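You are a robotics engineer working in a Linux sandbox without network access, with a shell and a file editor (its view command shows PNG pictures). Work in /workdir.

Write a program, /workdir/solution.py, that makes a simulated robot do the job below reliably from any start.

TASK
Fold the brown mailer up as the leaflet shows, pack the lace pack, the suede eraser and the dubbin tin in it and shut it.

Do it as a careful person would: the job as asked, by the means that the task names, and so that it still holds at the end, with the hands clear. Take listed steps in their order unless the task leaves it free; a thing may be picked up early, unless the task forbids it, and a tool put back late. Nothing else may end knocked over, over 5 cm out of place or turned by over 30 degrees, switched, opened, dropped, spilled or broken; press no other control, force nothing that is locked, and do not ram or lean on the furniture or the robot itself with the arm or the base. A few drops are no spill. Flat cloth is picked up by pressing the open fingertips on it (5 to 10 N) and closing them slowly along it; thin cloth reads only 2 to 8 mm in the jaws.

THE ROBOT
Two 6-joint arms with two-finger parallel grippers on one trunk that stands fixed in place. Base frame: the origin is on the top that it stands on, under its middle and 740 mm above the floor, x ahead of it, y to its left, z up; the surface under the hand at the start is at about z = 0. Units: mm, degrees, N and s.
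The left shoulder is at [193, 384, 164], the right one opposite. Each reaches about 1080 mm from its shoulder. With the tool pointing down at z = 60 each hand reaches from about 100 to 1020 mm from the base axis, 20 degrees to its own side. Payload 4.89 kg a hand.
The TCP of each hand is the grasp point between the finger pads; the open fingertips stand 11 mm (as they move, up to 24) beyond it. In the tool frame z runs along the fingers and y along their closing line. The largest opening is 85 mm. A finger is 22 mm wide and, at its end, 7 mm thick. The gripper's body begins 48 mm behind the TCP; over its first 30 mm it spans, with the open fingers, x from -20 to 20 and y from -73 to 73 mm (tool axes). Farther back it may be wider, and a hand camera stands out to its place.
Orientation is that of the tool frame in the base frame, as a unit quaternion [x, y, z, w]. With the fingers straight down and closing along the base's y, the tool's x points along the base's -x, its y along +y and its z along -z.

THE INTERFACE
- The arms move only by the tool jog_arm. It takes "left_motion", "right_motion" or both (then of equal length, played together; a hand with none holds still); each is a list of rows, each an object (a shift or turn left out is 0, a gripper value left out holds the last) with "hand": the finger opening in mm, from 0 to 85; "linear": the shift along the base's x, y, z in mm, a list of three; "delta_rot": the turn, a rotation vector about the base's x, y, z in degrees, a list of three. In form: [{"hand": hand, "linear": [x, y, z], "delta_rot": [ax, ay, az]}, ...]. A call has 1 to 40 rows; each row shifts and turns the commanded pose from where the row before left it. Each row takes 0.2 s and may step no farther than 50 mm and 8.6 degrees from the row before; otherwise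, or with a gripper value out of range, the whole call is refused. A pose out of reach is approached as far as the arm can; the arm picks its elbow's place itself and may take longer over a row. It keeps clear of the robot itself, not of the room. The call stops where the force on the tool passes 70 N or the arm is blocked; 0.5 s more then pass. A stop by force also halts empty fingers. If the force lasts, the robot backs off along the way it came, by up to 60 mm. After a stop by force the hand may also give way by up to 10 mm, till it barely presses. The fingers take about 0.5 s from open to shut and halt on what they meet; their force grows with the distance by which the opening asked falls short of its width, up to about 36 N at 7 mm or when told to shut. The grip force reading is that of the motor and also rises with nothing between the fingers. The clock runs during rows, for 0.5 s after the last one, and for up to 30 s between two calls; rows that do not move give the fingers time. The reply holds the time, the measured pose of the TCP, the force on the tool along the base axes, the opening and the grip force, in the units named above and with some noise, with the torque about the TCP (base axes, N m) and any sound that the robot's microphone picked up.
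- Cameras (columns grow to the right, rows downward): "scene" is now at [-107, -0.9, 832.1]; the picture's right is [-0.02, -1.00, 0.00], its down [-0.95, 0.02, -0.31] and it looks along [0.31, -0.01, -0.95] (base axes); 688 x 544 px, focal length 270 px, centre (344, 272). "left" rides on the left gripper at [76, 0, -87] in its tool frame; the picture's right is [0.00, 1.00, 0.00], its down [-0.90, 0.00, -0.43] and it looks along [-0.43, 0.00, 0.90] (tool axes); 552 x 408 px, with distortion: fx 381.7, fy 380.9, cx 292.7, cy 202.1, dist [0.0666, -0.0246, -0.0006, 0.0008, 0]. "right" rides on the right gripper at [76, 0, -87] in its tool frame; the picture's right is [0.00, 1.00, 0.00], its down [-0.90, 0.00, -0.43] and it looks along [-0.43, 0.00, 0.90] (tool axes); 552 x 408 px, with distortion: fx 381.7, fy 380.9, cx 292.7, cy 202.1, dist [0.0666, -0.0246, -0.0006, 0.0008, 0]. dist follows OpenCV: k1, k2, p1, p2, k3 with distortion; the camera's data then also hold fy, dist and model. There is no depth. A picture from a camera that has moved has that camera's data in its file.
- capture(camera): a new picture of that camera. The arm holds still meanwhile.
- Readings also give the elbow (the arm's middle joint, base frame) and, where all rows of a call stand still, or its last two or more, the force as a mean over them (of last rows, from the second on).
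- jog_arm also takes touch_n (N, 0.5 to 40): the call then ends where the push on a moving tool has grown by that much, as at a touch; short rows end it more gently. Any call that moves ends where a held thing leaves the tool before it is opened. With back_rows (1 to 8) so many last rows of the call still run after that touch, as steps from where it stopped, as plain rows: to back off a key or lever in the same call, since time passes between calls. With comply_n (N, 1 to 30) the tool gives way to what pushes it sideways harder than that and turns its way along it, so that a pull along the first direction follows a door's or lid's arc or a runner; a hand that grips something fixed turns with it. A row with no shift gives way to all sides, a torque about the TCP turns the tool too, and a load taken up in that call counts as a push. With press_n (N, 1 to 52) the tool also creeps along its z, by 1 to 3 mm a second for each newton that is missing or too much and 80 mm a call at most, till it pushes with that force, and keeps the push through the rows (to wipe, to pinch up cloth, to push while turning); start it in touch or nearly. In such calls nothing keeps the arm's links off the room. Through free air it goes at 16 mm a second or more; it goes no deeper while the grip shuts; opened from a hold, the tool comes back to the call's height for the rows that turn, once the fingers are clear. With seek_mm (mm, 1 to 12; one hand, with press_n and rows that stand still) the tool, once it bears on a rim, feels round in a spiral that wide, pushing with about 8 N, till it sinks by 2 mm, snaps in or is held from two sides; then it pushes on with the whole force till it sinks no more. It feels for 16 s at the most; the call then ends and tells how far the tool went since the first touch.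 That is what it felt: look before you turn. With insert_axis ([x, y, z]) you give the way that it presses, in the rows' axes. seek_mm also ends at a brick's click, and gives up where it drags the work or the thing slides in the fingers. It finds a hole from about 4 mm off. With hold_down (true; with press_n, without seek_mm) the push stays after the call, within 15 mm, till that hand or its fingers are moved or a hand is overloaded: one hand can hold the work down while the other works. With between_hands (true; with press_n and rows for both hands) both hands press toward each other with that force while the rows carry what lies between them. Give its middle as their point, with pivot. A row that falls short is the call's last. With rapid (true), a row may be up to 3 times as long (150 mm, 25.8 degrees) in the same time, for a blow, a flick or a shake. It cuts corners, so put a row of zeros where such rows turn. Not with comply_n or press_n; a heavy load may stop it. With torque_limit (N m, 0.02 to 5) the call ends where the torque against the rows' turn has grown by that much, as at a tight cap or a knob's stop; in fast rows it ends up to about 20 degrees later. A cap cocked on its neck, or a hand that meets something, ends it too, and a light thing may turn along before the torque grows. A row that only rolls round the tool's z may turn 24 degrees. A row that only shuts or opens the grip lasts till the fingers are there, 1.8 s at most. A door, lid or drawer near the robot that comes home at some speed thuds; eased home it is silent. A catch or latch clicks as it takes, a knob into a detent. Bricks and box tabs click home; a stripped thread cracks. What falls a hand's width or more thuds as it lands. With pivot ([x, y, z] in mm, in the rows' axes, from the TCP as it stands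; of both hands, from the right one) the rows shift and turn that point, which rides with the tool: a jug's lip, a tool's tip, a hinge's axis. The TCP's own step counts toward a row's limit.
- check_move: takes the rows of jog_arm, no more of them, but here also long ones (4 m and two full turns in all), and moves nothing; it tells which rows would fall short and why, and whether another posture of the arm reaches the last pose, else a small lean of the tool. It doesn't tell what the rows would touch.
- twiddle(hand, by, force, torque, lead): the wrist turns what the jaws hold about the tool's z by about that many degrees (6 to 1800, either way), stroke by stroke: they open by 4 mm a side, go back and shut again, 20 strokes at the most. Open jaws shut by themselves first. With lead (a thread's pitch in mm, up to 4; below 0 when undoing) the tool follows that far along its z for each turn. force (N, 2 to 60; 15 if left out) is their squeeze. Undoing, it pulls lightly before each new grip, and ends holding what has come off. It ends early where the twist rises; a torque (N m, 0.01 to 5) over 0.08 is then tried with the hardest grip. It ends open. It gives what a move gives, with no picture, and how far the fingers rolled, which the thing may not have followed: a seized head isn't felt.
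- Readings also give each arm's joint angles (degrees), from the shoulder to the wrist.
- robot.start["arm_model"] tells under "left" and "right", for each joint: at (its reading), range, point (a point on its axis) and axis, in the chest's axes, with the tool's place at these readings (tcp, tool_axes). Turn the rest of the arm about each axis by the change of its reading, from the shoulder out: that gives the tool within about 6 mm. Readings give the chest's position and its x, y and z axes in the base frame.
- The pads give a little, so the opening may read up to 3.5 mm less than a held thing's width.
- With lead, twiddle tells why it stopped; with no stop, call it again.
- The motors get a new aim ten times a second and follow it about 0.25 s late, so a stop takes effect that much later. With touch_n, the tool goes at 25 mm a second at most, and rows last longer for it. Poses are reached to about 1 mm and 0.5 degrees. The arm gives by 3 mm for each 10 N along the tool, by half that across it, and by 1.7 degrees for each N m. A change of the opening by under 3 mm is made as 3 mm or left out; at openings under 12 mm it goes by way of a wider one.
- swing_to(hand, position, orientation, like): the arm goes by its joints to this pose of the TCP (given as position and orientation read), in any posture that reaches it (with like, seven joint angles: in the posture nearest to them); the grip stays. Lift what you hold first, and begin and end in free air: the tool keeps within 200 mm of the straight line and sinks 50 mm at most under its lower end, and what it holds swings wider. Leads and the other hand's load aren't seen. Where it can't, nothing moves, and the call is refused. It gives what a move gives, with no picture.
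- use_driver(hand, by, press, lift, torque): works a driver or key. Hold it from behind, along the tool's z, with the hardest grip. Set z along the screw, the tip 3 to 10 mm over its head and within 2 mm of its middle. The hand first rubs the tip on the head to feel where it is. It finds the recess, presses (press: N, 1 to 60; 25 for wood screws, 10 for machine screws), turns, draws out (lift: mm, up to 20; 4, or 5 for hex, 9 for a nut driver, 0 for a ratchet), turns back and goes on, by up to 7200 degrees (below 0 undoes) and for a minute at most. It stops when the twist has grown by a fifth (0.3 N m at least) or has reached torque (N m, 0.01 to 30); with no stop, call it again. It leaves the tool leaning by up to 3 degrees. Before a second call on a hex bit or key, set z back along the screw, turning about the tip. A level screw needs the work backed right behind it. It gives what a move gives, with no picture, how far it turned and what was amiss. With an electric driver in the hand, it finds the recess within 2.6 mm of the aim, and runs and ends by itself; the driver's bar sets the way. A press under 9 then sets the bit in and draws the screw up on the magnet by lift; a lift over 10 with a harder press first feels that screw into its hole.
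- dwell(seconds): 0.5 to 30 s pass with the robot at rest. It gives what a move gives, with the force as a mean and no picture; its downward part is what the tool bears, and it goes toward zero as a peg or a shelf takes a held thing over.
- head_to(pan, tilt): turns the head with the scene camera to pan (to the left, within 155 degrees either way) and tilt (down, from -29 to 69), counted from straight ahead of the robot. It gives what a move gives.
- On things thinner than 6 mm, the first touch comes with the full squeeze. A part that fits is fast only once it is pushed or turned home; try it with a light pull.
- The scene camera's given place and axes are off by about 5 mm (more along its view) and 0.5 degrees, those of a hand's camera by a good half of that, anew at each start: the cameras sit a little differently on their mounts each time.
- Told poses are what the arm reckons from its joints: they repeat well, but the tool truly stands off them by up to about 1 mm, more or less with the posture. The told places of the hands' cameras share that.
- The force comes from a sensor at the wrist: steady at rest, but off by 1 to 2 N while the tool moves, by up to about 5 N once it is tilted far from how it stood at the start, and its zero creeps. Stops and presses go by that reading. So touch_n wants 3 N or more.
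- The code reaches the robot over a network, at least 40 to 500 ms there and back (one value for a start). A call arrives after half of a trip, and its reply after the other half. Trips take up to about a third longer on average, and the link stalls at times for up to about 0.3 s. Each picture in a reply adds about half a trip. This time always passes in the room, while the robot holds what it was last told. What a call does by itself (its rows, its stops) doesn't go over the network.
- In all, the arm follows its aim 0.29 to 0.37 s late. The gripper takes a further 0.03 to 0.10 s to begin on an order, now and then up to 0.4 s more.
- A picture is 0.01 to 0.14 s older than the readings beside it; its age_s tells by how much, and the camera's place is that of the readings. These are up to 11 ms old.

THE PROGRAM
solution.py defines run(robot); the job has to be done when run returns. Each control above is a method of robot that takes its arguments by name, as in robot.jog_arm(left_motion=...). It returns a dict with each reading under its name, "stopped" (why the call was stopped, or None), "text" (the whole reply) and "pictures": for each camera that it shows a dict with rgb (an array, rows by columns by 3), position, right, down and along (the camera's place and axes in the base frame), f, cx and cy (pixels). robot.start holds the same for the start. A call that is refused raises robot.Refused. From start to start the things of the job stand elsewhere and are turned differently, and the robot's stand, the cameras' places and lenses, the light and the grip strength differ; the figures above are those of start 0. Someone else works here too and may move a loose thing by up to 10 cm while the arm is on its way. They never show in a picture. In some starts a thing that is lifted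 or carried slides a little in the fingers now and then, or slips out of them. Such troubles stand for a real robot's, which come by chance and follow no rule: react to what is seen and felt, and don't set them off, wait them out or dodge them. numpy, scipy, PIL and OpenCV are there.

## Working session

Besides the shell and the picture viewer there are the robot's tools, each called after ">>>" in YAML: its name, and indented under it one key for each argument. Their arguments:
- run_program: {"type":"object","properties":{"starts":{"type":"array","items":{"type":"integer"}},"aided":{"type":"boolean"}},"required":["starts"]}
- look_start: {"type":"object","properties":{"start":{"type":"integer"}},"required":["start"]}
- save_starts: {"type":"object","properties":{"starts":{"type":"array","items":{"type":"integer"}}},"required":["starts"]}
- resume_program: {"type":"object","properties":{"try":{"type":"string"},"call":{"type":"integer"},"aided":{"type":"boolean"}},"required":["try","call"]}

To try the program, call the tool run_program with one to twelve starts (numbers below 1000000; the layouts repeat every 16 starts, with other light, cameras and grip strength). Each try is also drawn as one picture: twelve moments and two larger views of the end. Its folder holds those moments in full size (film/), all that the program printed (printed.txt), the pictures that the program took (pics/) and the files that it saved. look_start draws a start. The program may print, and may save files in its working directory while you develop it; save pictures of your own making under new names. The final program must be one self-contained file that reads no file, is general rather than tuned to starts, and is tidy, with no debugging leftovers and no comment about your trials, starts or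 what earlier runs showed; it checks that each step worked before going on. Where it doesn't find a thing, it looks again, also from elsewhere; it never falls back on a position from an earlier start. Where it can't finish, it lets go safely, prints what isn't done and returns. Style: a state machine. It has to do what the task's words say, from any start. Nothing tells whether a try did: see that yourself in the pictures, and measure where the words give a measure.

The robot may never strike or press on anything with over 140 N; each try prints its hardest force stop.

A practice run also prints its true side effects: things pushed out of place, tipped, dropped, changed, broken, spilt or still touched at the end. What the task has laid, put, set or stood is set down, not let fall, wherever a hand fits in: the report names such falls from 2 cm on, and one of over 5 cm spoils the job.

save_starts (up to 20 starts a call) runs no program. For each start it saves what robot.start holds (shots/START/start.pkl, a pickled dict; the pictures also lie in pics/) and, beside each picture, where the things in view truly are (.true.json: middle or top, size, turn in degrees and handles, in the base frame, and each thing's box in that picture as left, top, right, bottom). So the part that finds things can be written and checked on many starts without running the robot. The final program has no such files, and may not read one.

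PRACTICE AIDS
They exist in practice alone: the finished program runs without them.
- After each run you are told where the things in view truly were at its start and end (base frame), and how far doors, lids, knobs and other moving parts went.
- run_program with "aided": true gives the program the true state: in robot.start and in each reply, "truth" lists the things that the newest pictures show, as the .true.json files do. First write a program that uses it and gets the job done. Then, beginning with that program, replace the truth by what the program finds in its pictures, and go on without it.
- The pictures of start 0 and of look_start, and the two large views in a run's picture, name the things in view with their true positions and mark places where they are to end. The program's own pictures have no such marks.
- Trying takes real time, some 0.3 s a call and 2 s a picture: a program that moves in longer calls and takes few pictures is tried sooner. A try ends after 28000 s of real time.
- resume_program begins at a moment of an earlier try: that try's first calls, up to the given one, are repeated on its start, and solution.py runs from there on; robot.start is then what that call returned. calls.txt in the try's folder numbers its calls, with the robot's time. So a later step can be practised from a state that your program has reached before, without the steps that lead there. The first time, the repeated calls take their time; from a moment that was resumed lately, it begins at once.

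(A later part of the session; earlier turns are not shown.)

```bash
cd /workdir; ls; cat mk.sh; wc -l src/*.py
```

```text
__pycache__
build.sh
dev
mk.sh
pics
runs
shots
solution.py
src
src_ctx5
src_ctx7a
start0
tmp
#!/bin/sh
cd /workdir && cat src/a_core.py src/b_paths.py src/c_sight.py src/d_job.py > solution.py
for f in "$@"; do cat dev/$f.py >> solution.py; done
python3 -m py_compile solution.py
  301 src/a_core.py
  150 src/b_paths.py
  366 src/c_sight.py
  448 src/d_job.py
 1265 total
```

```bash
cd /workdir; cat src/a_core.py src/b_paths.py
```

```text
"""Fold the mailer, pack the three goods and shut the lid.

The job is a state machine: each state works one stroke with both hands, then the right hand's
camera measures the mailer, and the state is left only when its goal is seen or heard to hold.
"""
import re
from collections import Counter, namedtuple

import cv2
import numpy as np
from scipy.optimize import least_squares
from scipy.spatial.transform import Rotation

X, Y, Z = np.eye(3)
LEFT, RIGHT = -1, 1
HIGH = 290.0


class Failed(Exception):
    """A stroke did not go as planned."""


# ---------------------------------------------------------------- poses

def vec(*values):
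    return np.array(values, float)


def unit(v):
    return v / np.linalg.norm(v)


def cosd(degrees):
    return np.cos(np.radians(degrees))


def sind(degrees):
    return np.sin(np.radians(degrees))


def spin(degrees):
    """Matrix of a rotation vector."""
    return Rotation.from_rotvec(degrees, degrees=True).as_matrix()


def bearing(azimuth, tilt=90):
    """Unit vector that leans from the vertical by tilt toward an azimuth."""
    return vec(cosd(azimuth) * sind(tilt), sind(azimuth) * sind(tilt), cosd(tilt))


def fingertip(opening):
    """How far the fingertips stand beyond the TCP."""
    return np.interp(opening, [0, 20, 40, 60, 85], [23.8, 23.9, 22.5, 18.9, 10.8])


def between(knots, count):
    """The knots of a path with count points on each leg."""
    return [point for a, b in zip(knots, knots[1:]) for point in np.linspace(a, b, count + 1)[1:]]


class Pose(namedtuple('Pose', 'point axes offset opening')):
    """A point of the tool (offset, in tool axes) at a place, with the jaws' opening."""

    @property
    def tcp(self):
        return self.point - self.axes @ self.offset

    def shifted(self, shift):
        return self._replace(point=self.point + shift)

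    def backed(self, distance):
        return self.shifted(-distance * self.axes[:, 2])

    def at_height(self, z):
        return self.shifted((z - self.point[2]) * Z)

    def opened(self, opening):
        return self._replace(opening=opening)

    def turned(self, centre, axis, degrees):
        turn = spin(axis * degrees)
        return self._replace(point=centre + turn @ (self.point - centre), axes=turn @ self.axes)


class Frame:
    """A frame on the table; side LEFT mirrors it, so one stroke serves both sides."""

    def __init__(self, x, y, yaw, z=0.0, side=RIGHT):
        self.x, self.y, self.yaw, self.z = x, y, yaw, z
        self.origin = vec(x, y, z)
        self.axes = np.column_stack([side * bearing(yaw), bearing(yaw + 90), Z])

    def mirrored(self, side):
        return Frame(self.x, self.y, self.yaw, self.z, side)

    def point(self, u, v, z):
        return self.origin + self.axes @ vec(u, v, z)

    def way(self, u, v, z):
        return self.axes @ vec(u, v, z)

    def local(self, point):
        return (point - self.origin) @ self.axes

    def near(self, other, distance, degrees=180):
        return np.linalg.norm(self.origin - other.origin) < distance and abs(self.yaw - other.yaw) < degrees

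    def tool(self, tip, camera, lean=(0, 0), lead=0.0, opening=0.0):
        """Fingertip at tip, wrist leaning (azimuth, tilt), camera toward an azimuth.

        lead moves the reference point along the tool's x, to an edge of the fingertip."""
        z = -self.axes @ bearing(*lean)
        x = self.axes @ bearing(camera)
        x = unit(x - z * (x @ z))
        return Pose(self.point(*tip), np.column_stack([x, np.cross(z, x), z]),
                    vec(lead, 0, fingertip(opening)), opening)

    def against(self, spot, normal, camera, lean=(0, 0)):
        """Shut fingertip touching a spot on a face that has this outward normal."""
        pose, normal = self.tool(spot, camera, lean), self.way(*normal)
        return pose.shifted(normal * (np.abs(normal @ pose.axes[:, :2]) @ [11, 7]))


BASE = Frame(0, 0, 0)


# ---------------------------------------------------------------- hands

class Link:
    """The robot, its newest readings and the clicks that it has heard."""

    def __init__(self, robot):
        self.robot, self.reading, self.clicks = robot, robot.start, 0

    def call(self, control, **arguments):
        try:
            self.reading = getattr(self.robot, control)(**arguments)
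        except self.robot.Refused as refusal:
            raise Failed(f'the robot refused a move: {refusal}')
        self.clicks += self.reading['text'].count('click')
        return self.reading['stopped']


class Hand:
    """One arm, moved along lists of poses."""

    def __init__(self, link, side):
        self.link, self.name = link, 'left' if side == LEFT else 'right'
        self.home = BASE.tool((350, 240 if side == LEFT else -340, HIGH), -110 * side)
        self.lowest = HIGH if side == LEFT else 130
        self.aim = self.measured(self.home).opened(float(self.read('opening')))

    def read(self, what):
        return np.array(self.link.reading[f'{self.name}_{what}'], float)

    def measured(self, like):
        """The pose that the arm reports, referred to the same tool point as like."""
        axes = Rotation.from_quat(self.read('orientation')).as_matrix()
        return like._replace(point=self.read('position') + axes @ like.offset, axes=axes)

    def raised(self, pose):
        """The pose at the height of travel, which for the right hand sinks under the left arm."""
        return pose.at_height(max(pose.point[2], np.interp(pose.point[1], [130, 220], [HIGH, self.lowest])))

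    def holds(self):
        """Whether something keeps the jaws apart; wide open ones are only splayed by a push."""
        return self.aim.opening + 1.5 < self.read('opening') < 62

    def track(self, poses, step, turn):
        """Poses on the way through the given ones, one for each row."""
        track, last = [], self.aim
        for pose in poses:
            start = last.tcp + last.axes @ pose.offset
            twist = Rotation.from_matrix(pose.axes @ last.axes.T).as_rotvec(degrees=True)
            count = int(max(np.linalg.norm(pose.point - start) / step, np.linalg.norm(twist) / turn)) + 1
            track += [Pose(start + share * (pose.point - start), spin(twist * share) @ last.axes, pose.offset,
                           last.opening + share * (pose.opening - last.opening))
                      for share in np.arange(1, count + 1) / count]
            last = pose
        return track

    def rows(self, track):
        return [{'linear': (pose.tcp - last.tcp).tolist(),
                 'delta_rot': Rotation.from_matrix(pose.axes @ last.axes.T).as_rotvec(degrees=True).tolist(),
                 'hand': float(np.clip(pose.opening, 0, 85))}
                for last, pose in zip([self.aim] + track, track)]

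    def jog(self, rows, **options):
        return self.link.call('jog_arm', **{self.name + '_motion': rows}, **options)

    def move(self, *poses, step=44.0, turn=8.0, holding=False):
        """Follow the poses, step mm a row. Card that leaves the jaws matters only when holding."""
        track = self.track(poses, step, turn)
        while track:
            part, track = track[:40], track[40:]
            stopped = self.jog(self.rows(part))
            if not stopped:
                self.aim = part[-1]
                continue
            row = re.search(r'row (\d+)', stopped)
            done = int(np.clip(int(row.group(1)), 1, len(part))) if row else len(part)
            self.aim = self.measured(part[done - 1])
            if 'left the tool' not in stopped:
                raise Failed(f'the {self.name} arm {stopped}')
            if holding and not self.holds():
                raise Failed(f'the {self.name} hand lost its hold')
            track = self.track(part[done:] + track or part[-1:], step, turn)

    def fly(self, *poses, **options):
        """Move through free air and check that the arm got there."""
        goal = poses[-1]
        for _ in range(3):
            self.move(*poses, **options)
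            self.aim, poses = self.measured(goal), [goal]
            if np.linalg.norm(self.aim.point - goal.point) < 1.2:
                return
        if np.linalg.norm(self.aim.point - goal.point) > 4:
            raise Failed(f'the {self.name} arm cannot reach {goal.point.round()}')

    def reach(self, *poses):
        """Travel above everything, and come down to the first pose."""
        start, end = self.raised(self.aim), self.raised(poses[0])
        passes_shoulder = (start.point[1] - 440) * (end.point[1] - 440) < 0
        detour = [self.home.shifted(vec(40, 200, 10))] if passes_shoulder else []
        self.fly(start, *detour, end, *poses)

    def grip(self, opening):
        """Set the jaws, wait for them and return what they read."""
        self.jog([{'hand': opening}] * 4)
        self.aim = self.aim.opened(opening)
        return float(self.read('opening'))

    def pinch(self, pose, opening, approach=0):
        """Come astride one sheet of card and shut the jaws on it."""
        self.reach(pose.opened(opening).backed(approach), pose.opened(opening))
        if not 1.5 < self.grip(0) < 8:
            raise Failed('there is no card between the jaws')

    def withdraw(self):
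        """Let go of the card, and draw the fingers straight back."""
        if self.raised(self.aim).point[2] < self.aim.point[2] + 10:
            return
        if self.holds():
            self.grip(min(float(self.read('opening')) + 22, 85))
        self.move(self.aim.backed(20), step=10)
        self.move(self.aim.backed(25), self.raised(self.aim.backed(25)))

    def park(self):
        """Clear the way for the other hand."""
        self.withdraw()
        if np.linalg.norm(self.aim.point - self.home.point) > 20:
            self.reach(self.home)

    def feel(self, pose, force=3.0, step=1.0, missed=None):
        """Move toward the pose till the tool touches; missed is the complaint if it does not."""
        touched = self.jog(self.rows(self.track([pose], step, 8.0)[:40]), touch_n=force)
        self.aim = self.measured(pose)
        if touched and 'as much as was asked' not in touched:
            raise Failed(f'the {self.name} arm {touched}')
        if missed and not touched:
            raise Failed(missed)
        return touched

    def land(self, pose, force=3.0):
        """Come down till the fingertips touch, near the pose."""
        self.reach(pose.shifted(12 * Z))
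        self.feel(pose.shifted(-8 * Z), force, missed='there is nothing under the fingers')

    def bear(self, force):
        """Press down on what the fingertips touch, and keep the push."""
        self.jog([{}] * 6, press_n=force, hold_down=True, insert_axis=[0, 0, -1])
        self.aim = self.measured(self.aim)

    def hold(self, pose, force):
        """Come down on the card and keep it pressed to the table."""
        self.land(pose, 4)
        self.bear(force)

    def drag(self, pose, shift):
        """Draw what lies under the fingertip along; the fingertip slips by a fifth of the way."""
        self.land(pose)
        down = self.aim.shifted(-2 * Z)
        self.move(down, down, down.shifted(1.25 * shift), step=5)

    def catch_edge(self, pose, way, force):
        """From beside a cut edge, press the fingertip on it so that friction can lift it."""
        if pose.point[2] < 3:
            self.land(pose.at_height(0))
            self.move(self.aim.shifted(0.35 * Z))
        else:
            self.reach(pose)
        idle = self.read('wrist_force')
        self.feel(self.aim.shifted(23 * way), step=0.7, missed='the edge of the card is not there')
        for _ in range(6):
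            lack = force + (self.read('wrist_force') - idle) @ way
            if lack < 1:
                break
            self.move(self.aim.shifted(way * np.clip(0.4 * lack, 0.8, 2.5)), step=1)
        return self.aim


# ---------------------------------------------------------------- paths
# In a mailer's frame u runs to the right and v toward the lid, from the middle of the floor.

FLAT_PLACE = Frame(210, -115, -85)
FRONT_PLACE = Frame(278, -80, -72)
EAR_PLACES = {RIGHT: Frame(282, -78, -78), LEFT: Frame(295, -85, -93)}
SIDE_PLACES = {LEFT: Frame(295, -85, -93), RIGHT: Frame(290, 10, -85)}
BOX_PLACE = Frame(315, -20, -82)
SPARE_PLACE = Frame(225, 115, -90)
LEFT_ASIDE = BASE.tool((110, 760, 440), 180)

SIDE_RAISE = [(264, 4, 0, 0), (256, 4, 0, 0), (243, 46, 0, 0), (221, 80, 8, 0), (168, 108, 25, 40), (118, 122, 35, 85),
              (80, 125, 35, 85), (58, 119, 35, 85), (42, 103, 35, 80)]
SIDE_REGRIP = [(70, 135, 35, 85), (85, 100, 35, 85)]
SIDE_ROLL = [(34, 80, 35, 68), (40, 56, 20, 53), (56, 36, 5, 35), (59, 21, 0, 32)]
SIDE_SQUEEZE = [(25, 21), (19, 21), (14, 21), (11, 21), (10, 20), (9, 18.5), (8, 17), (7, 15.5)]
FLAP_CREASE = [(-3, 3), (-15, 30), (-28, 60), (-38, 85), (-42, 105)]
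FLAP_GATHER = [(-8, 25, 24, 80), (0, 52, 24, 80), (8, 75, 24, 80), (10, 95, 22, 70), (10, 110, 20, 52),
               (10, 120, 20, 38.8), (30, 120, 0, 38.8), (47, 120, -17, 38.8), (64, 120, -34, 38.8)]
PACKING = [(98, 0), (66, 0), (55, 0.25), (45, 0.52), (36, 0.78), (28, 1)]
LID_PUSH = [(64, 36, -34, 38.8), (68, 36, -5, 62), (78, 30, 0, 62), (86, 25, 0, 62), (90, 25, 0, 62)]


def on_wall(end, angle, along, out=0.0):
    """(v, z) of a point of the front (-1) or back (1) wall, out from its middle plane."""
    return end * (51.5 + along * cosd(angle) + out * sind(angle)), 1.6 + along * sind(angle) - out * cosd(angle)


def on_lid(lid, flap, along, out=0.0):
    """(v, z) of a point along the flap from its crease (below 0: along the lid), out from its outside."""
    angle = lid + flap * (along > 0)
    return (vec(51.5, 77.1) + 99.5 * vec(-sind(lid), cosd(lid)) + along * vec(-sind(angle), cosd(angle))
            + (out + 1.6) * vec(cosd(angle), sind(angle)))


def floor_hold_pose(M):
    return M.tool((40, -8, 7), -130, (-130, 18), opening=70)


def panel_hold_pose(M):
    return M.tool((158, 0, 3.2), 20, (20, 28), lead=11)


def side_hold_pose(M):
    return M.tool((92.3, 10, 78), 0, (0, 25))


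def front_pinch_pose(M, u=50, lean=12):
    return M.tool((u, -51.5, 42), 0, (0, lean))


def flap_pinch_pose(M, angle, u=0, lean=0):
    """Jaws on the tuck flap, with the back wall and the lid standing at this angle."""
    return M.tool((u, 51.5, 206), 0, (0, lean)).turned(M.point(0, 51.5, 1.6), np.cross(M.way(0, 1, 0), Z), angle - 90)


def chain_hook_pose(M, angle):
    """Finger behind the far end of the tuck flap."""
    camera, tilt = np.interp(angle, [40, 72], [0, 70]), np.interp(angle, [40, 50, 72], [0, 8, 34])
    return M.against((10, *on_wall(1, angle, 241)), (0, 1, 0), camera, (90, tilt)).backed(-24)


def back_push_pose(M, angle):
    along = np.interp(angle, [76, 82, 90, 100], [190, 150, 105, 58])
    tilt = np.interp(angle, [90, 100, 150], [36, 33, 0])
    return M.against((10, *on_wall(1, angle, along, 1.6)), (0, sind(angle), -cosd(angle)), 70, (90, tilt))


def front_hook_pose(M, angle, below=14):
    v, z = on_wall(-1, angle, 75.5, 1.6)
    return M.tool((-30, v, max(z - below, 2)), -90, lead=-11)


def front_push_pose(M, angle):
    lean = -90, np.interp(angle, [110, 150], [0, 10])
    return M.against((-30, *on_wall(-1, angle, 58, 1.6)), (0, -sind(angle), -cosd(angle)), -90, lean)


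def ear_spot(end, angle, along, height):
    spot = (85 + along * cosd(angle) + 1.6 * sind(angle),
            end * (51.5 - along * sind(angle) + 1.6 * cosd(angle)), height)
    return spot, (sind(angle), end * cosd(angle), 0)


def back_ear_pose(M, angle):
    """Finger low on the ear, from the side, with the gripper passing round and under the lid's wing."""
    along, camera = np.interp(angle, [20, 70], [39, 33]), np.interp(angle, [50, 110], [-5, -18])
    return M.against(*ear_spot(1, angle, along, 16), camera, (-5, 45))


def ear_tuck_pose(M, angle):
    return M.against(*ear_spot(1, angle, 30, 52), -90, (-90, 28))


def front_ear_pose(M, angle):
    return M.against(*ear_spot(-1, angle, 30, 48), 0)


def side_pose(M, u, z, lean, opening):
    """Jaws across the side wall, the inner finger's tip at (u, z)."""
    centre = (u + opening / 2 * cosd(lean), -16, z - opening / 2 * sind(lean))
    return M.tool(centre, -90, (0, lean), opening=opening)


def wing_pose(M, angle):
    spot = (77.5 + 40 * cosd(angle) + 1.6 * sind(angle), 51.5 - 40 * sind(angle) + 1.6 * cosd(angle), 125)
    lean = np.interp(angle, [40, 100, 170], [10, -55, -62]), np.interp(angle, [100, 170], [20, 32])
    return M.against(spot, (sind(angle), cosd(angle), 0), -90, lean)


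def crease_pose(M, lid, flap):
    """Jaws on the tuck flap, pointing at its crease."""
    return M.tool((42, *on_lid(lid, flap, 30, -1.6)), 0, (-90, lid + flap))


def jaws_across(M, tip, finger, lean, opening):
    """Jaws across the lid with the front (-1) or the rear (1) finger's tip at (v, z); lean is backward."""
    v, z = tip - finger * opening / 2 * vec(cosd(lean), -sind(lean))
    return M.tool((20, v, z), 0, (90, lean), opening=opening)


def gather_pose(M, lid, flap, lean, opening):
    return jaws_across(M, on_lid(lid, flap, 36), -1, lean, opening)


def lid_pose(M, lid, behind, lean, opening):
    return jaws_across(M, on_lid(lid, 0, -behind), 1, lean, opening)


def carry_pose(place, z, opening):
    """Jaws across a good whose length runs along the place's u."""
    return place.tool((0, 0, z), 0, (0, 12), opening=opening)


def packing_pose(B, u, v, z, opening):
    """Fingertips in the box, rolled so that the wrist stays over its middle."""
    pose = B.tool((u, v, z), -90, (-90, 12), opening=opening)
    return pose.turned(pose.point, B.way(0, 1, 0), -u / 2)


def view_pose(eye, target, below):
    """The hand's camera at eye, looking at target, with the picture's lower side toward below."""
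    along = unit(target - eye)
    down = unit(below - along * (below @ along))
    x, z = -0.903 * down - 0.429 * along, -0.429 * down + 0.903 * along
    axes = np.column_stack([unit(x), np.cross(down, along), unit(z)])
    tip = vec(0, 0, fingertip(85))
    return Pose(eye + axes @ (tip - vec(76, 0, -87)), axes, tip, 85.0)
```

```bash
cd /workdir; cat src/c_sight.py
```

```text
# ---------------------------------------------------------------- shapes

def strip(length, near, far=None):
    return [(0, -near), (length, -(far or near)), (length, far or near), (0, near)]


def block(along, across, up):
    return np.array([(a, b, c) for a in along for b in across for c in up], float)


def mailer_panels():
    """Each crease: the panel that it is on, its place and heading there, and the outline beyond it."""
    ear = [(0, 3), (43, 3), (47, 7), (47, 61), (24, 74.5), (0, 74.5)]
    wing = [(0, 3), (20, 7), (37, 16), (52, 29), (65.5, 45), (65.5, 70), (0, 96)]
    flap = [(a, side * b) for a, b in [(0, 72.5), (46, 72.5), (58, 69), (65.5, 61), (68.5, 50)] for side in (-1, 1)]
    panels = {FLOOR: (None, (51.5, 0), 180, strip(103, 88)),
              BACK: (None, (51.5, 0), 0, strip(75.5, 85)),
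              FRONT: (FLOOR, (103, 0), 0, strip(75.5, 85)),
              LID: (BACK, (75.5, 0), 0, strip(99.5, 77.5)),
              FLAP: (LID, (99.5, 0), 0, flap)}
    for side in (LEFT, RIGHT):
        panels.update({('back ear', side): (BACK, (0, 85 * side), 90 * side, ear),
                       ('front ear', side): (FRONT, (0, 85 * side), 90 * side, ear),
                       ('wing', side): (LID, (0, 77.5 * side), 90 * side, wing),
                       ('outer', side): (FLOOR, (51.5, 88 * side), 90 * side, strip(76, 53.5)),
                       ('top', side): (('outer', side), (76, 0), 0, strip(6.5, 49)),
                       ('inner', side): (('top', side), (6.5, 0), 0, strip(74, 49, 46.5))})
    return {crease: (parent, vec(*place, 0), np.column_stack([bearing(heading), abs(bearing(heading + 90)), Z]),
                     np.array([(*corner, face) for face in (-1.6, 1.6) for corner in outline]))
            for crease, (parent, place, heading, outline) in panels.items()}


FLOOR, BACK, FRONT, LID, FLAP = (('floor', 0), ('back', 0), ('front', 0), ('lid', 0), ('flap', 0))
PANELS = mailer_panels()
PLACE = {'x': 30, 'y': 30, 'yaw': 10}
MOUNT = {('mount', i): spread for i, spread in enumerate([2, 2, 4, 0.3, 0.3, 0.3])}

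# A good is known by its coloured solids and their range of tint, counted from the card's; its place in
# the box is at (u, v), and length leaves room for the eraser's bare end whichever way it points.
Good = namedtuple('Good', 'name solids tints length width u v')
SLEEVE = [block((-22, 22), across, up)
          for across, up in [((-14.2, 14.2), (16, 17)), ((-14.2, -14), (2, 17)), ((14, 14.2), (2, 17))]]
TIN_LID = [np.array([26.7 * bearing(a) + z * Z for a in range(0, 360, 18) for z in (10, 17)])]
GOODS = (Good('lace pack', [block((-44.7, 44.7), (-15.7, 15.7), (1, 17))], ((-0.2, 0.38), (0.2, 9)), 90, 32, -48, 2.5),
         Good('suede eraser', SLEEVE, ((-9, -0.25), (-0.42, 9)), 84, 29, 49, 2),
         Good('dubbin tin', TIN_LID, ((0.25, -9), (9, 0.08)), 54, 54, 1, 2))


def frame_of(shape):
    return Frame(shape['x'], shape['y'], shape['yaw'])


def panel_frames(shape):
    """Origin and axes of each panel: away from its crease, along it, and toward the inside."""
    box = frame_of(shape)
    frames = {None: (box.point(0, 0, 1.6), box.axes[:, [1, 0, 2]])}
    for crease, (parent, place, heading, _) in PANELS.items():
        (origin, axes), c, s = frames[parent], cosd(shape[crease]), sind(shape[crease])
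        frames[crease] = origin + axes @ place, axes @ heading @ np.array([[c, 0, -s], [0, 1, 0], [s, 0, c]])
    return frames


def mailer_solids(shape):
    frames = panel_frames(shape)
    return [frames[crease][0] + panel[3] @ frames[crease][1].T for crease, panel in PANELS.items()]


def good_solids(good, shape):
    place = frame_of(shape)
    return [place.point(0, 0, shape['z']) + solid @ (place.axes @ spin(shape['tilt'] * Y)).T for solid in good.solids]


# ---------------------------------------------------------------- sight

FINGERS = [np.int32([(0, 408), (0, 372), (45, 345), (105, 272), (148, 268), (155, 320), (108, 408)]),
           np.int32([(437, 268), (430, 320), (478, 408), (552, 408), (552, 355), (482, 272)])]


class View:
    """A picture without distortion; match is 1 where it shows the thing sought, -1 where not, 0 where unknown."""

    def __init__(self, picture, zoom=1.0):
        focal, centre = vec(picture['f'], picture['fy']), vec(picture['cx'], picture['cy'])
        self.focal, self.centre = zoom * focal, zoom * (centre + 0.5) - 0.5
        self.position = np.array(picture['position'])
        self.axes = np.column_stack([picture[axis] for axis in ('right', 'down', 'along')])
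        lens = np.column_stack([focal[0] * X, focal[1] * Y, vec(*centre, 1)]), np.array(picture['dist'])
        layers = np.dstack([picture['rgb'], cv2.fillPoly(np.ones(picture['rgb'].shape[:2]), FINGERS, 0)])
        layers = cv2.resize(cv2.undistort(np.float32(layers), *lens), None, None, zoom, zoom, cv2.INTER_AREA)
        self.free = cv2.erode(layers[..., 3], np.ones((11, 11)), borderValue=0) > 0.99
        self.rgb = cv2.GaussianBlur(layers[..., :3], (0, 0), 0.7)
        logs = np.log(self.rgb + 4)
        self.brightness, self.tint = logs[..., 1], logs[..., :2] - logs[..., 1:]
        self.match = None

    def camera(self, shape):
        mount = [shape[key] for key in MOUNT]
        return self.position + self.axes @ mount[:3], self.axes @ spin(mount[3:])

    def project(self, points, shape):
        position, axes = self.camera(shape)
        local = (points - position) @ axes
        return self.centre + self.focal * local[..., :2] / np.maximum(local[..., 2:], 1)

    def locate(self, pixel, z, shape):
        """The point at height z that a pixel shows."""
        position, axes = self.camera(shape)
        ray = axes @ vec(*(pixel - self.centre) / self.focal, 1)
        return position + ray * (z - position[2]) / ray[2]

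    def outlines(self, solids, shape):
        return np.split(self.project(np.vstack(solids), shape), np.cumsum([len(solid) for solid in solids[:-1]]))

    def paint(self, solids, shape, shrink=1):
        """The solids' silhouette; filling makes it a pixel too wide, which the erosion takes off."""
        canvas = np.zeros(np.array(self.free.shape) // shrink, np.uint8)
        for pixels in self.outlines(solids, shape):
            cv2.fillConvexPoly(canvas, cv2.convexHull(np.int32(((pixels + 0.5) / shrink - 1) * 8)), 1, shift=3)
        return cv2.erode(canvas, np.ones((2, 2)))

    def edges(self, solids, shape, reach):
        """Points on the solids' outline (two corners and a share), each with its normal and the picture's edge."""
        marks, first = [], 0
        for pixels in self.outlines(solids, shape):
            hull = cv2.convexHull(pixels.astype(np.float32), returnPoints=False)[:, 0]
            for a, b in zip(hull, np.roll(hull, -1)):
                count = int(np.linalg.norm(pixels[b] - pixels[a]) / 5)
                marks += [(first + a, first + b, (i + 0.5) / count) for i in range(count)]
            first += len(pixels)
        marks, corners = np.reshape(marks, (-1, 3)), np.vstack(solids)
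        ends = self.project(corners[marks[:, :2].astype(int)], shape)
        normals = (ends[:, 1] - ends[:, 0])[:, ::-1] * [1, -1]
        normals /= np.linalg.norm(normals, axis=1, keepdims=True)
        spots = self.project(marked(corners, marks), shape)

        def across(picture, steps):
            return sample(picture, spots[:, None] + steps[:, None] * normals[:, None])

        bare = across(self.paint(solids, shape), vec(2.5, 5)).max(axis=1) < 0.5
        seen = bare & (across(self.free, vec(-3, 3)).min(axis=1) > 0.5)
        steps = np.arange(-reach - 2, reach + 2.1, 0.5)
        drop = cv2.filter2D(across(self.match, steps), -1, np.sign(np.arange(4., -5, -1))[None] / 8)[:, 4:-4]
        best = np.argmax(drop - 0.15 * np.abs(steps[4:-4]) / reach, axis=1)
        edges = spots + steps[4 + best, None] * normals
        clear = drop[np.arange(len(best)), best] > 0.4
        return marks[seen], normals[seen], edges[seen], clear[seen]


def sample(picture, pixels):
    return cv2.remap(picture.astype(np.float32), pixels.astype(np.float32), None, cv2.INTER_LINEAR)


def marked(corners, marks):
    share = marks[:, 2:]
    return (1 - share) * corners[marks[:, 0].astype(int)] + share * corners[marks[:, 1].astype(int)]


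class Fit:
    """Lays a model (from a shape to convex solids) on what the views show."""

    def __init__(self, model, views):
        self.model, self.views = model, views
        self.small = [cv2.resize(np.float32(view.match), None, fx=1 / 3, fy=1 / 3, interpolation=cv2.INTER_AREA)
                      for view in views]

    def cover(self, shape):
        """Pixels under the model that show the thing, less those that do not."""
        solids = self.model(shape)
        return 9 * sum(np.vdot(view.paint(solids, shape, 3), small) for view, small in zip(self.views, self.small))

    def place(self, shape, turns, reach):
        """The best of the turns, and of the shifts within reach pixels."""
        view, margin, shapes = self.views[-1], reach // 3, []
        padded = cv2.copyMakeBorder(self.small[-1], *[margin] * 4, cv2.BORDER_CONSTANT, value=0)
        middle = vec(shape['x'], shape['y'], np.vstack(self.model(shape))[:, 2].mean())
        for turn in turns:
            turned = {**shape, 'yaw': shape['yaw'] + turn}
            figure = view.paint(self.model(turned), shape, 3).astype(np.float32)
            shift = 3 * (vec(*cv2.minMaxLoc(cv2.matchTemplate(padded, figure, cv2.TM_CCORR))[3]) - margin)
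            turned['x'], turned['y'], _ = view.locate(view.project(middle, shape) + shift, middle[2], shape)
            shapes.append(turned)
        return max([shape] + shapes, key=self.cover)

    def bend(self, shape, crease, angles):
        """The best of a crease's angles; where the pictures do not tell, it stays as it is."""
        return max([shape] + [{**shape, crease: angle} for angle in angles],
                   key=lambda bent: self.cover(bent) - 4 * abs(bent[crease] - shape[crease]))

    def refine(self, shape, prior, spreads):
        """Draw the model's outline onto the pictures' edges; also gives the share of it that lies on them."""
        keys, spread = list(spreads), np.array(list(spreads.values()), float)
        for reach in (12, 9, 6, 4, 3, 3):
            found = [view.edges(self.model(shape), shape, reach) for view in self.views]

            def misses(trial):
                corners = np.vstack(self.model(trial))
                return np.concatenate([((view.project(marked(corners, marks), trial) - edges) * normals).sum(axis=1)
                                       for view, (marks, normals, edges, _) in zip(self.views, found)])

            miss, clear, step = misses(shape), np.concatenate([edges[3] for edges in found]), np.zeros(len(keys))
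            slopes = np.column_stack([(misses({**shape, key: shape[key] + 0.1}) - miss) / 0.1 for key in keys])
            pull = vec(*[prior[key] - shape[key] for key in keys]) / spread ** 2
            for scale in (reach, reach / 2, reach / 3, reach / 3):
                weighted = slopes.T * clear / (1 + ((miss + slopes @ step) / scale) ** 2) / 4
                step = np.linalg.solve(weighted @ slopes + np.diag(spread ** -2), pull - weighted @ miss)
            shape = {**shape, **{key: shape[key] + change for key, change in zip(keys, step)}}
        return shape, np.sum(clear & (np.abs(miss + slopes @ step) < 2)) / max(len(miss), 20)


class Eye:
    """The right hand's camera, and what it has measured of the mailer."""

    def __init__(self, hand):
        self.hand, self.found, self.tint = hand, False, None
        self.shape = dict.fromkeys(['x', 'y', 'yaw', *PANELS, *MOUNT], 0.0)
        self.rest = dict.fromkeys(PANELS, 0.0)
        self.expected, self.settled, self.overview = {}, set(), None

    @property
    def box(self):
        return frame_of({**self.shape, **self.expected})

    def expect(self, crease, angle):
        self.expected[crease] = angle

    def expect_at(self, place):
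        self.expected.update(x=place.x, y=place.y, yaw=place.yaw)

    def settle(self, crease, angle):
        """Take note of a crease that the locked walls keep at this angle."""
        self.shape[crease] = self.rest[crease] = angle
        self.expected.pop(crease, None)
        self.settled.add(crease)

    def view(self, zoom=1.0):
        return View(self.hand.link.robot.capture(camera=self.hand.name)['pictures'][self.hand.name], zoom)

    def card_view(self, pose):
        """In any light card is warmer than the table by the same amount; what is warmer still tells nothing."""
        self.hand.reach(pose)
        view = self.view()
        warmth = view.tint.sum(axis=2)
        if not self.found:
            counts, levels = np.histogram(warmth[view.free], 200, (-0.6, 1.4))
            counts = np.convolve(counts, np.hanning(11), 'same')
            level = levels[np.argmax(counts[:-24] * counts[24:])] + 0.245
            self.tint = np.median(view.tint[np.abs(warmth - level) < 0.08], axis=0)
        view.match = np.interp(warmth - self.tint.sum(), [-0.22, -0.02, 0.08, 0.16], [-1, 1, 1, 0]) * view.free
        return view

    def survey(self, stand):
        """Find the flat blank, and from its known outline how the camera sits on its mount."""
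        views = [self.card_view(view_pose(stand + 470 * Z, stand, X))]
        fit, shape = Fit(mailer_solids, views), {**self.shape, 'x': stand[0], 'y': stand[1], 'yaw': 0}
        for turns, reach in ((range(0, 360, 5), 180), (range(-4, 5), 30), ([0], 9)):
            shape = fit.place(shape, turns, reach)
        shape, agreement = fit.refine(shape, shape, PLACE)
        if agreement < 0.3:
            raise Failed('the blank is not in sight')
        box = frame_of(shape)
        middle = np.maximum(box.point(0, 50, 0), vec(200, -300, 0))
        views += [self.card_view(view_pose(middle + z * Z, middle, box.way(*below, 0)))
                  for z, below in ((450, (-1, 0.1)), (450, (1, 0.1)), (260, (0, 1)))]
        shape, agreement = Fit(mailer_solids, views).refine(shape, shape, {**PLACE, **MOUNT})
        if agreement < 0.6:
            raise Failed('the views of the blank do not agree')
        self.shape, self.found = {**shape, 'yaw': (shape['yaw'] + 270) % 360 - 270}, True

    def look(self):
        """Measure the mailer anew; where the fit is poor, look from elsewhere and search more widely."""
        box, lying = self.box, max(self.shape[BACK], self.expected.get(BACK, 0)) < 50
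        free = [crease for crease in PANELS if crease not in self.settled and (crease != FLOOR or lying)]
        loose = [crease for crease in free if crease in self.expected or crease in (FLOOR, BACK)]
        for u, v, z in ((0, -20, 440), (-50, -60, 480), (50, 0, 480)):
            eye = np.maximum(box.point(u, v, z), vec(190, -300, 0))
            view = self.card_view(view_pose(eye, box.point(0, 25, 0), box.way(0, 1, 0)))
            shape, agreement = self.measure(view, free, loose, 48 if u else 8)
            if agreement > 0.6:
                shape[BACK], shape[FLOOR] = shape[BACK] + shape[FLOOR], 0.0
                shape.update({ear: ear_angle(view, shape, ear) for ear in loose if 'ear' in ear[0] and shape[ear] > 20})
                self.rest.update({crease: shape[crease] for crease in loose})
                self.shape, self.expected, self.overview = shape, {}, view
                return
            box, loose = frame_of(shape), free
        raise Failed('the mailer does not look as it should')

    def measure(self, view, free, loose, turn):
        """Search from the expected shape, and from the last seen one in case that agrees clearly better."""
        fit, finds = Fit(mailer_solids, [view]), []
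        spreads = {**dict.fromkeys(self.settled, 0.4), **dict.fromkeys(free, 2), **dict.fromkeys(loose, 10), **PLACE}
        for shape in [{**self.shape, **self.expected}] + [self.shape] * bool(self.expected):
            for turns, reach in ((range(-turn, turn + 1, 4), 120), ((-2, 0, 2), 15)):
                shape = fit.place(shape, turns, reach)
                for crease in loose:
                    shape = fit.bend(shape, crease, range(0, 25, 3) if crease == FLOOR else range(-21, 112, 3))
            prior = {**shape, **self.rest, **{crease: shape[crease] for crease in loose}}
            finds.append(fit.refine(shape, prior, spreads))
        return finds[-1] if finds[-1][1] > finds[0][1] + 0.03 else finds[0]

    def spot(self, good, view, base=4.0, play=1.0):
        """Where a good is whose underside is near the height base; None if the view does not show it."""
        tint = view.tint - self.tint
        inside = np.minimum(tint - good.tints[0], good.tints[1] - tint).min(axis=2)
        view.match = cv2.morphologyEx(np.clip(inside / 0.1, -1, 1), cv2.MORPH_CLOSE, np.ones((5, 5))) * view.free
        fit, best, place = Fit(lambda trial: good_solids(good, trial), [view]), 0.45, None
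        _, _, blobs, middles = cv2.connectedComponentsWithStats(np.uint8(view.match > 0))
        for area, middle in zip(blobs[1:, cv2.CC_STAT_AREA], middles[1:]):
            x, y, _ = view.locate(middle, base + 14, self.shape)
            shape = {**self.shape, 'x': x, 'y': y, 'yaw': -90, 'z': base, 'tilt': 0}
            if 0.2 < area / max(view.paint(fit.model(shape), shape).sum(), 1) < 2:
                shape = fit.place(fit.place(shape, range(0, 180, 10), 21), range(-6, 7, 3), 9)
                shape, agreement = fit.refine(shape, shape, {**PLACE, 'z': play, 'tilt': play})
                if agreement > best:
                    yaw = (shape['yaw'] + 205) % 180 - 205 if good.length > good.width else -90
                    best, place = agreement, Frame(shape['x'], shape['y'], yaw)
        return place

    def in_box(self, good):
        """Where the last look showed a good inside the box, or None."""
        place = self.spot(good, self.overview)
        return place if place and (np.abs(self.box.local(place.origin)[:2]) < (80, 50)).all() else None

    def find(self, good):
        """Search the tray, then the table round the box."""
        for eye, target, below in (((150, 90, 300), (130, 260, 0), Y), ((190, 40, 430), (240, 120, 0), X),
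                                   ((200, -85, 470), (250, -85, 0), X)):
            self.hand.reach(view_pose(vec(*eye), vec(*target), below))
            place = self.spot(good, self.view())
            if place:
                self.hand.reach(carry_pose(place, 120, 85))
                return self.follow(good, place)
        raise Failed(f'the {good.name} is not in sight')

    def follow(self, good, place):
        """Come down over a good, looking again till it stays where it was seen."""
        for z in (120, 60, 60, 60):
            self.hand.fly(carry_pose(place, z, 85))
            before, place = place, self.spot(good, self.view())
            if not place:
                break
            if z == 60 and place.near(before, 5):
                return place
        raise Failed(f'the {good.name} has been moved')

    def overhang(self, good):
        """How far the held good's middle is from the fingertips; where glare hides it, touch has to tell."""
        tips = self.hand.aim.point
        place = self.spot(good, self.view(0.5), tips[2] - 6, 2)
        overhang = (place.origin - tips) * (1, 1, 0) if place else np.zeros(3)
        if np.linalg.norm(overhang) > 16:
            raise Failed(f'the {good.name} has slid in the jaws')
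        return overhang


def ear_angle(view, shape, ear):
    """A folded ear stands in front of other card, so it is told by the flutes in its cut edge."""
    rim = np.array(between([vec(4, 74.5, 0), vec(24, 74.5, 0), vec(46, 62, 0)], 10))

    def ripple(angle):
        origin, axes = panel_frames({**shape, ear: angle})[ear]
        lines = sample(view.brightness, view.project(origin + np.stack([rim, rim - 3.5 * Z]) @ axes.T, shape))
        on, beside = np.abs(np.diff(lines)).mean(axis=1)
        return on - beside

    return float(max(range(15, 120), key=ripple))
```

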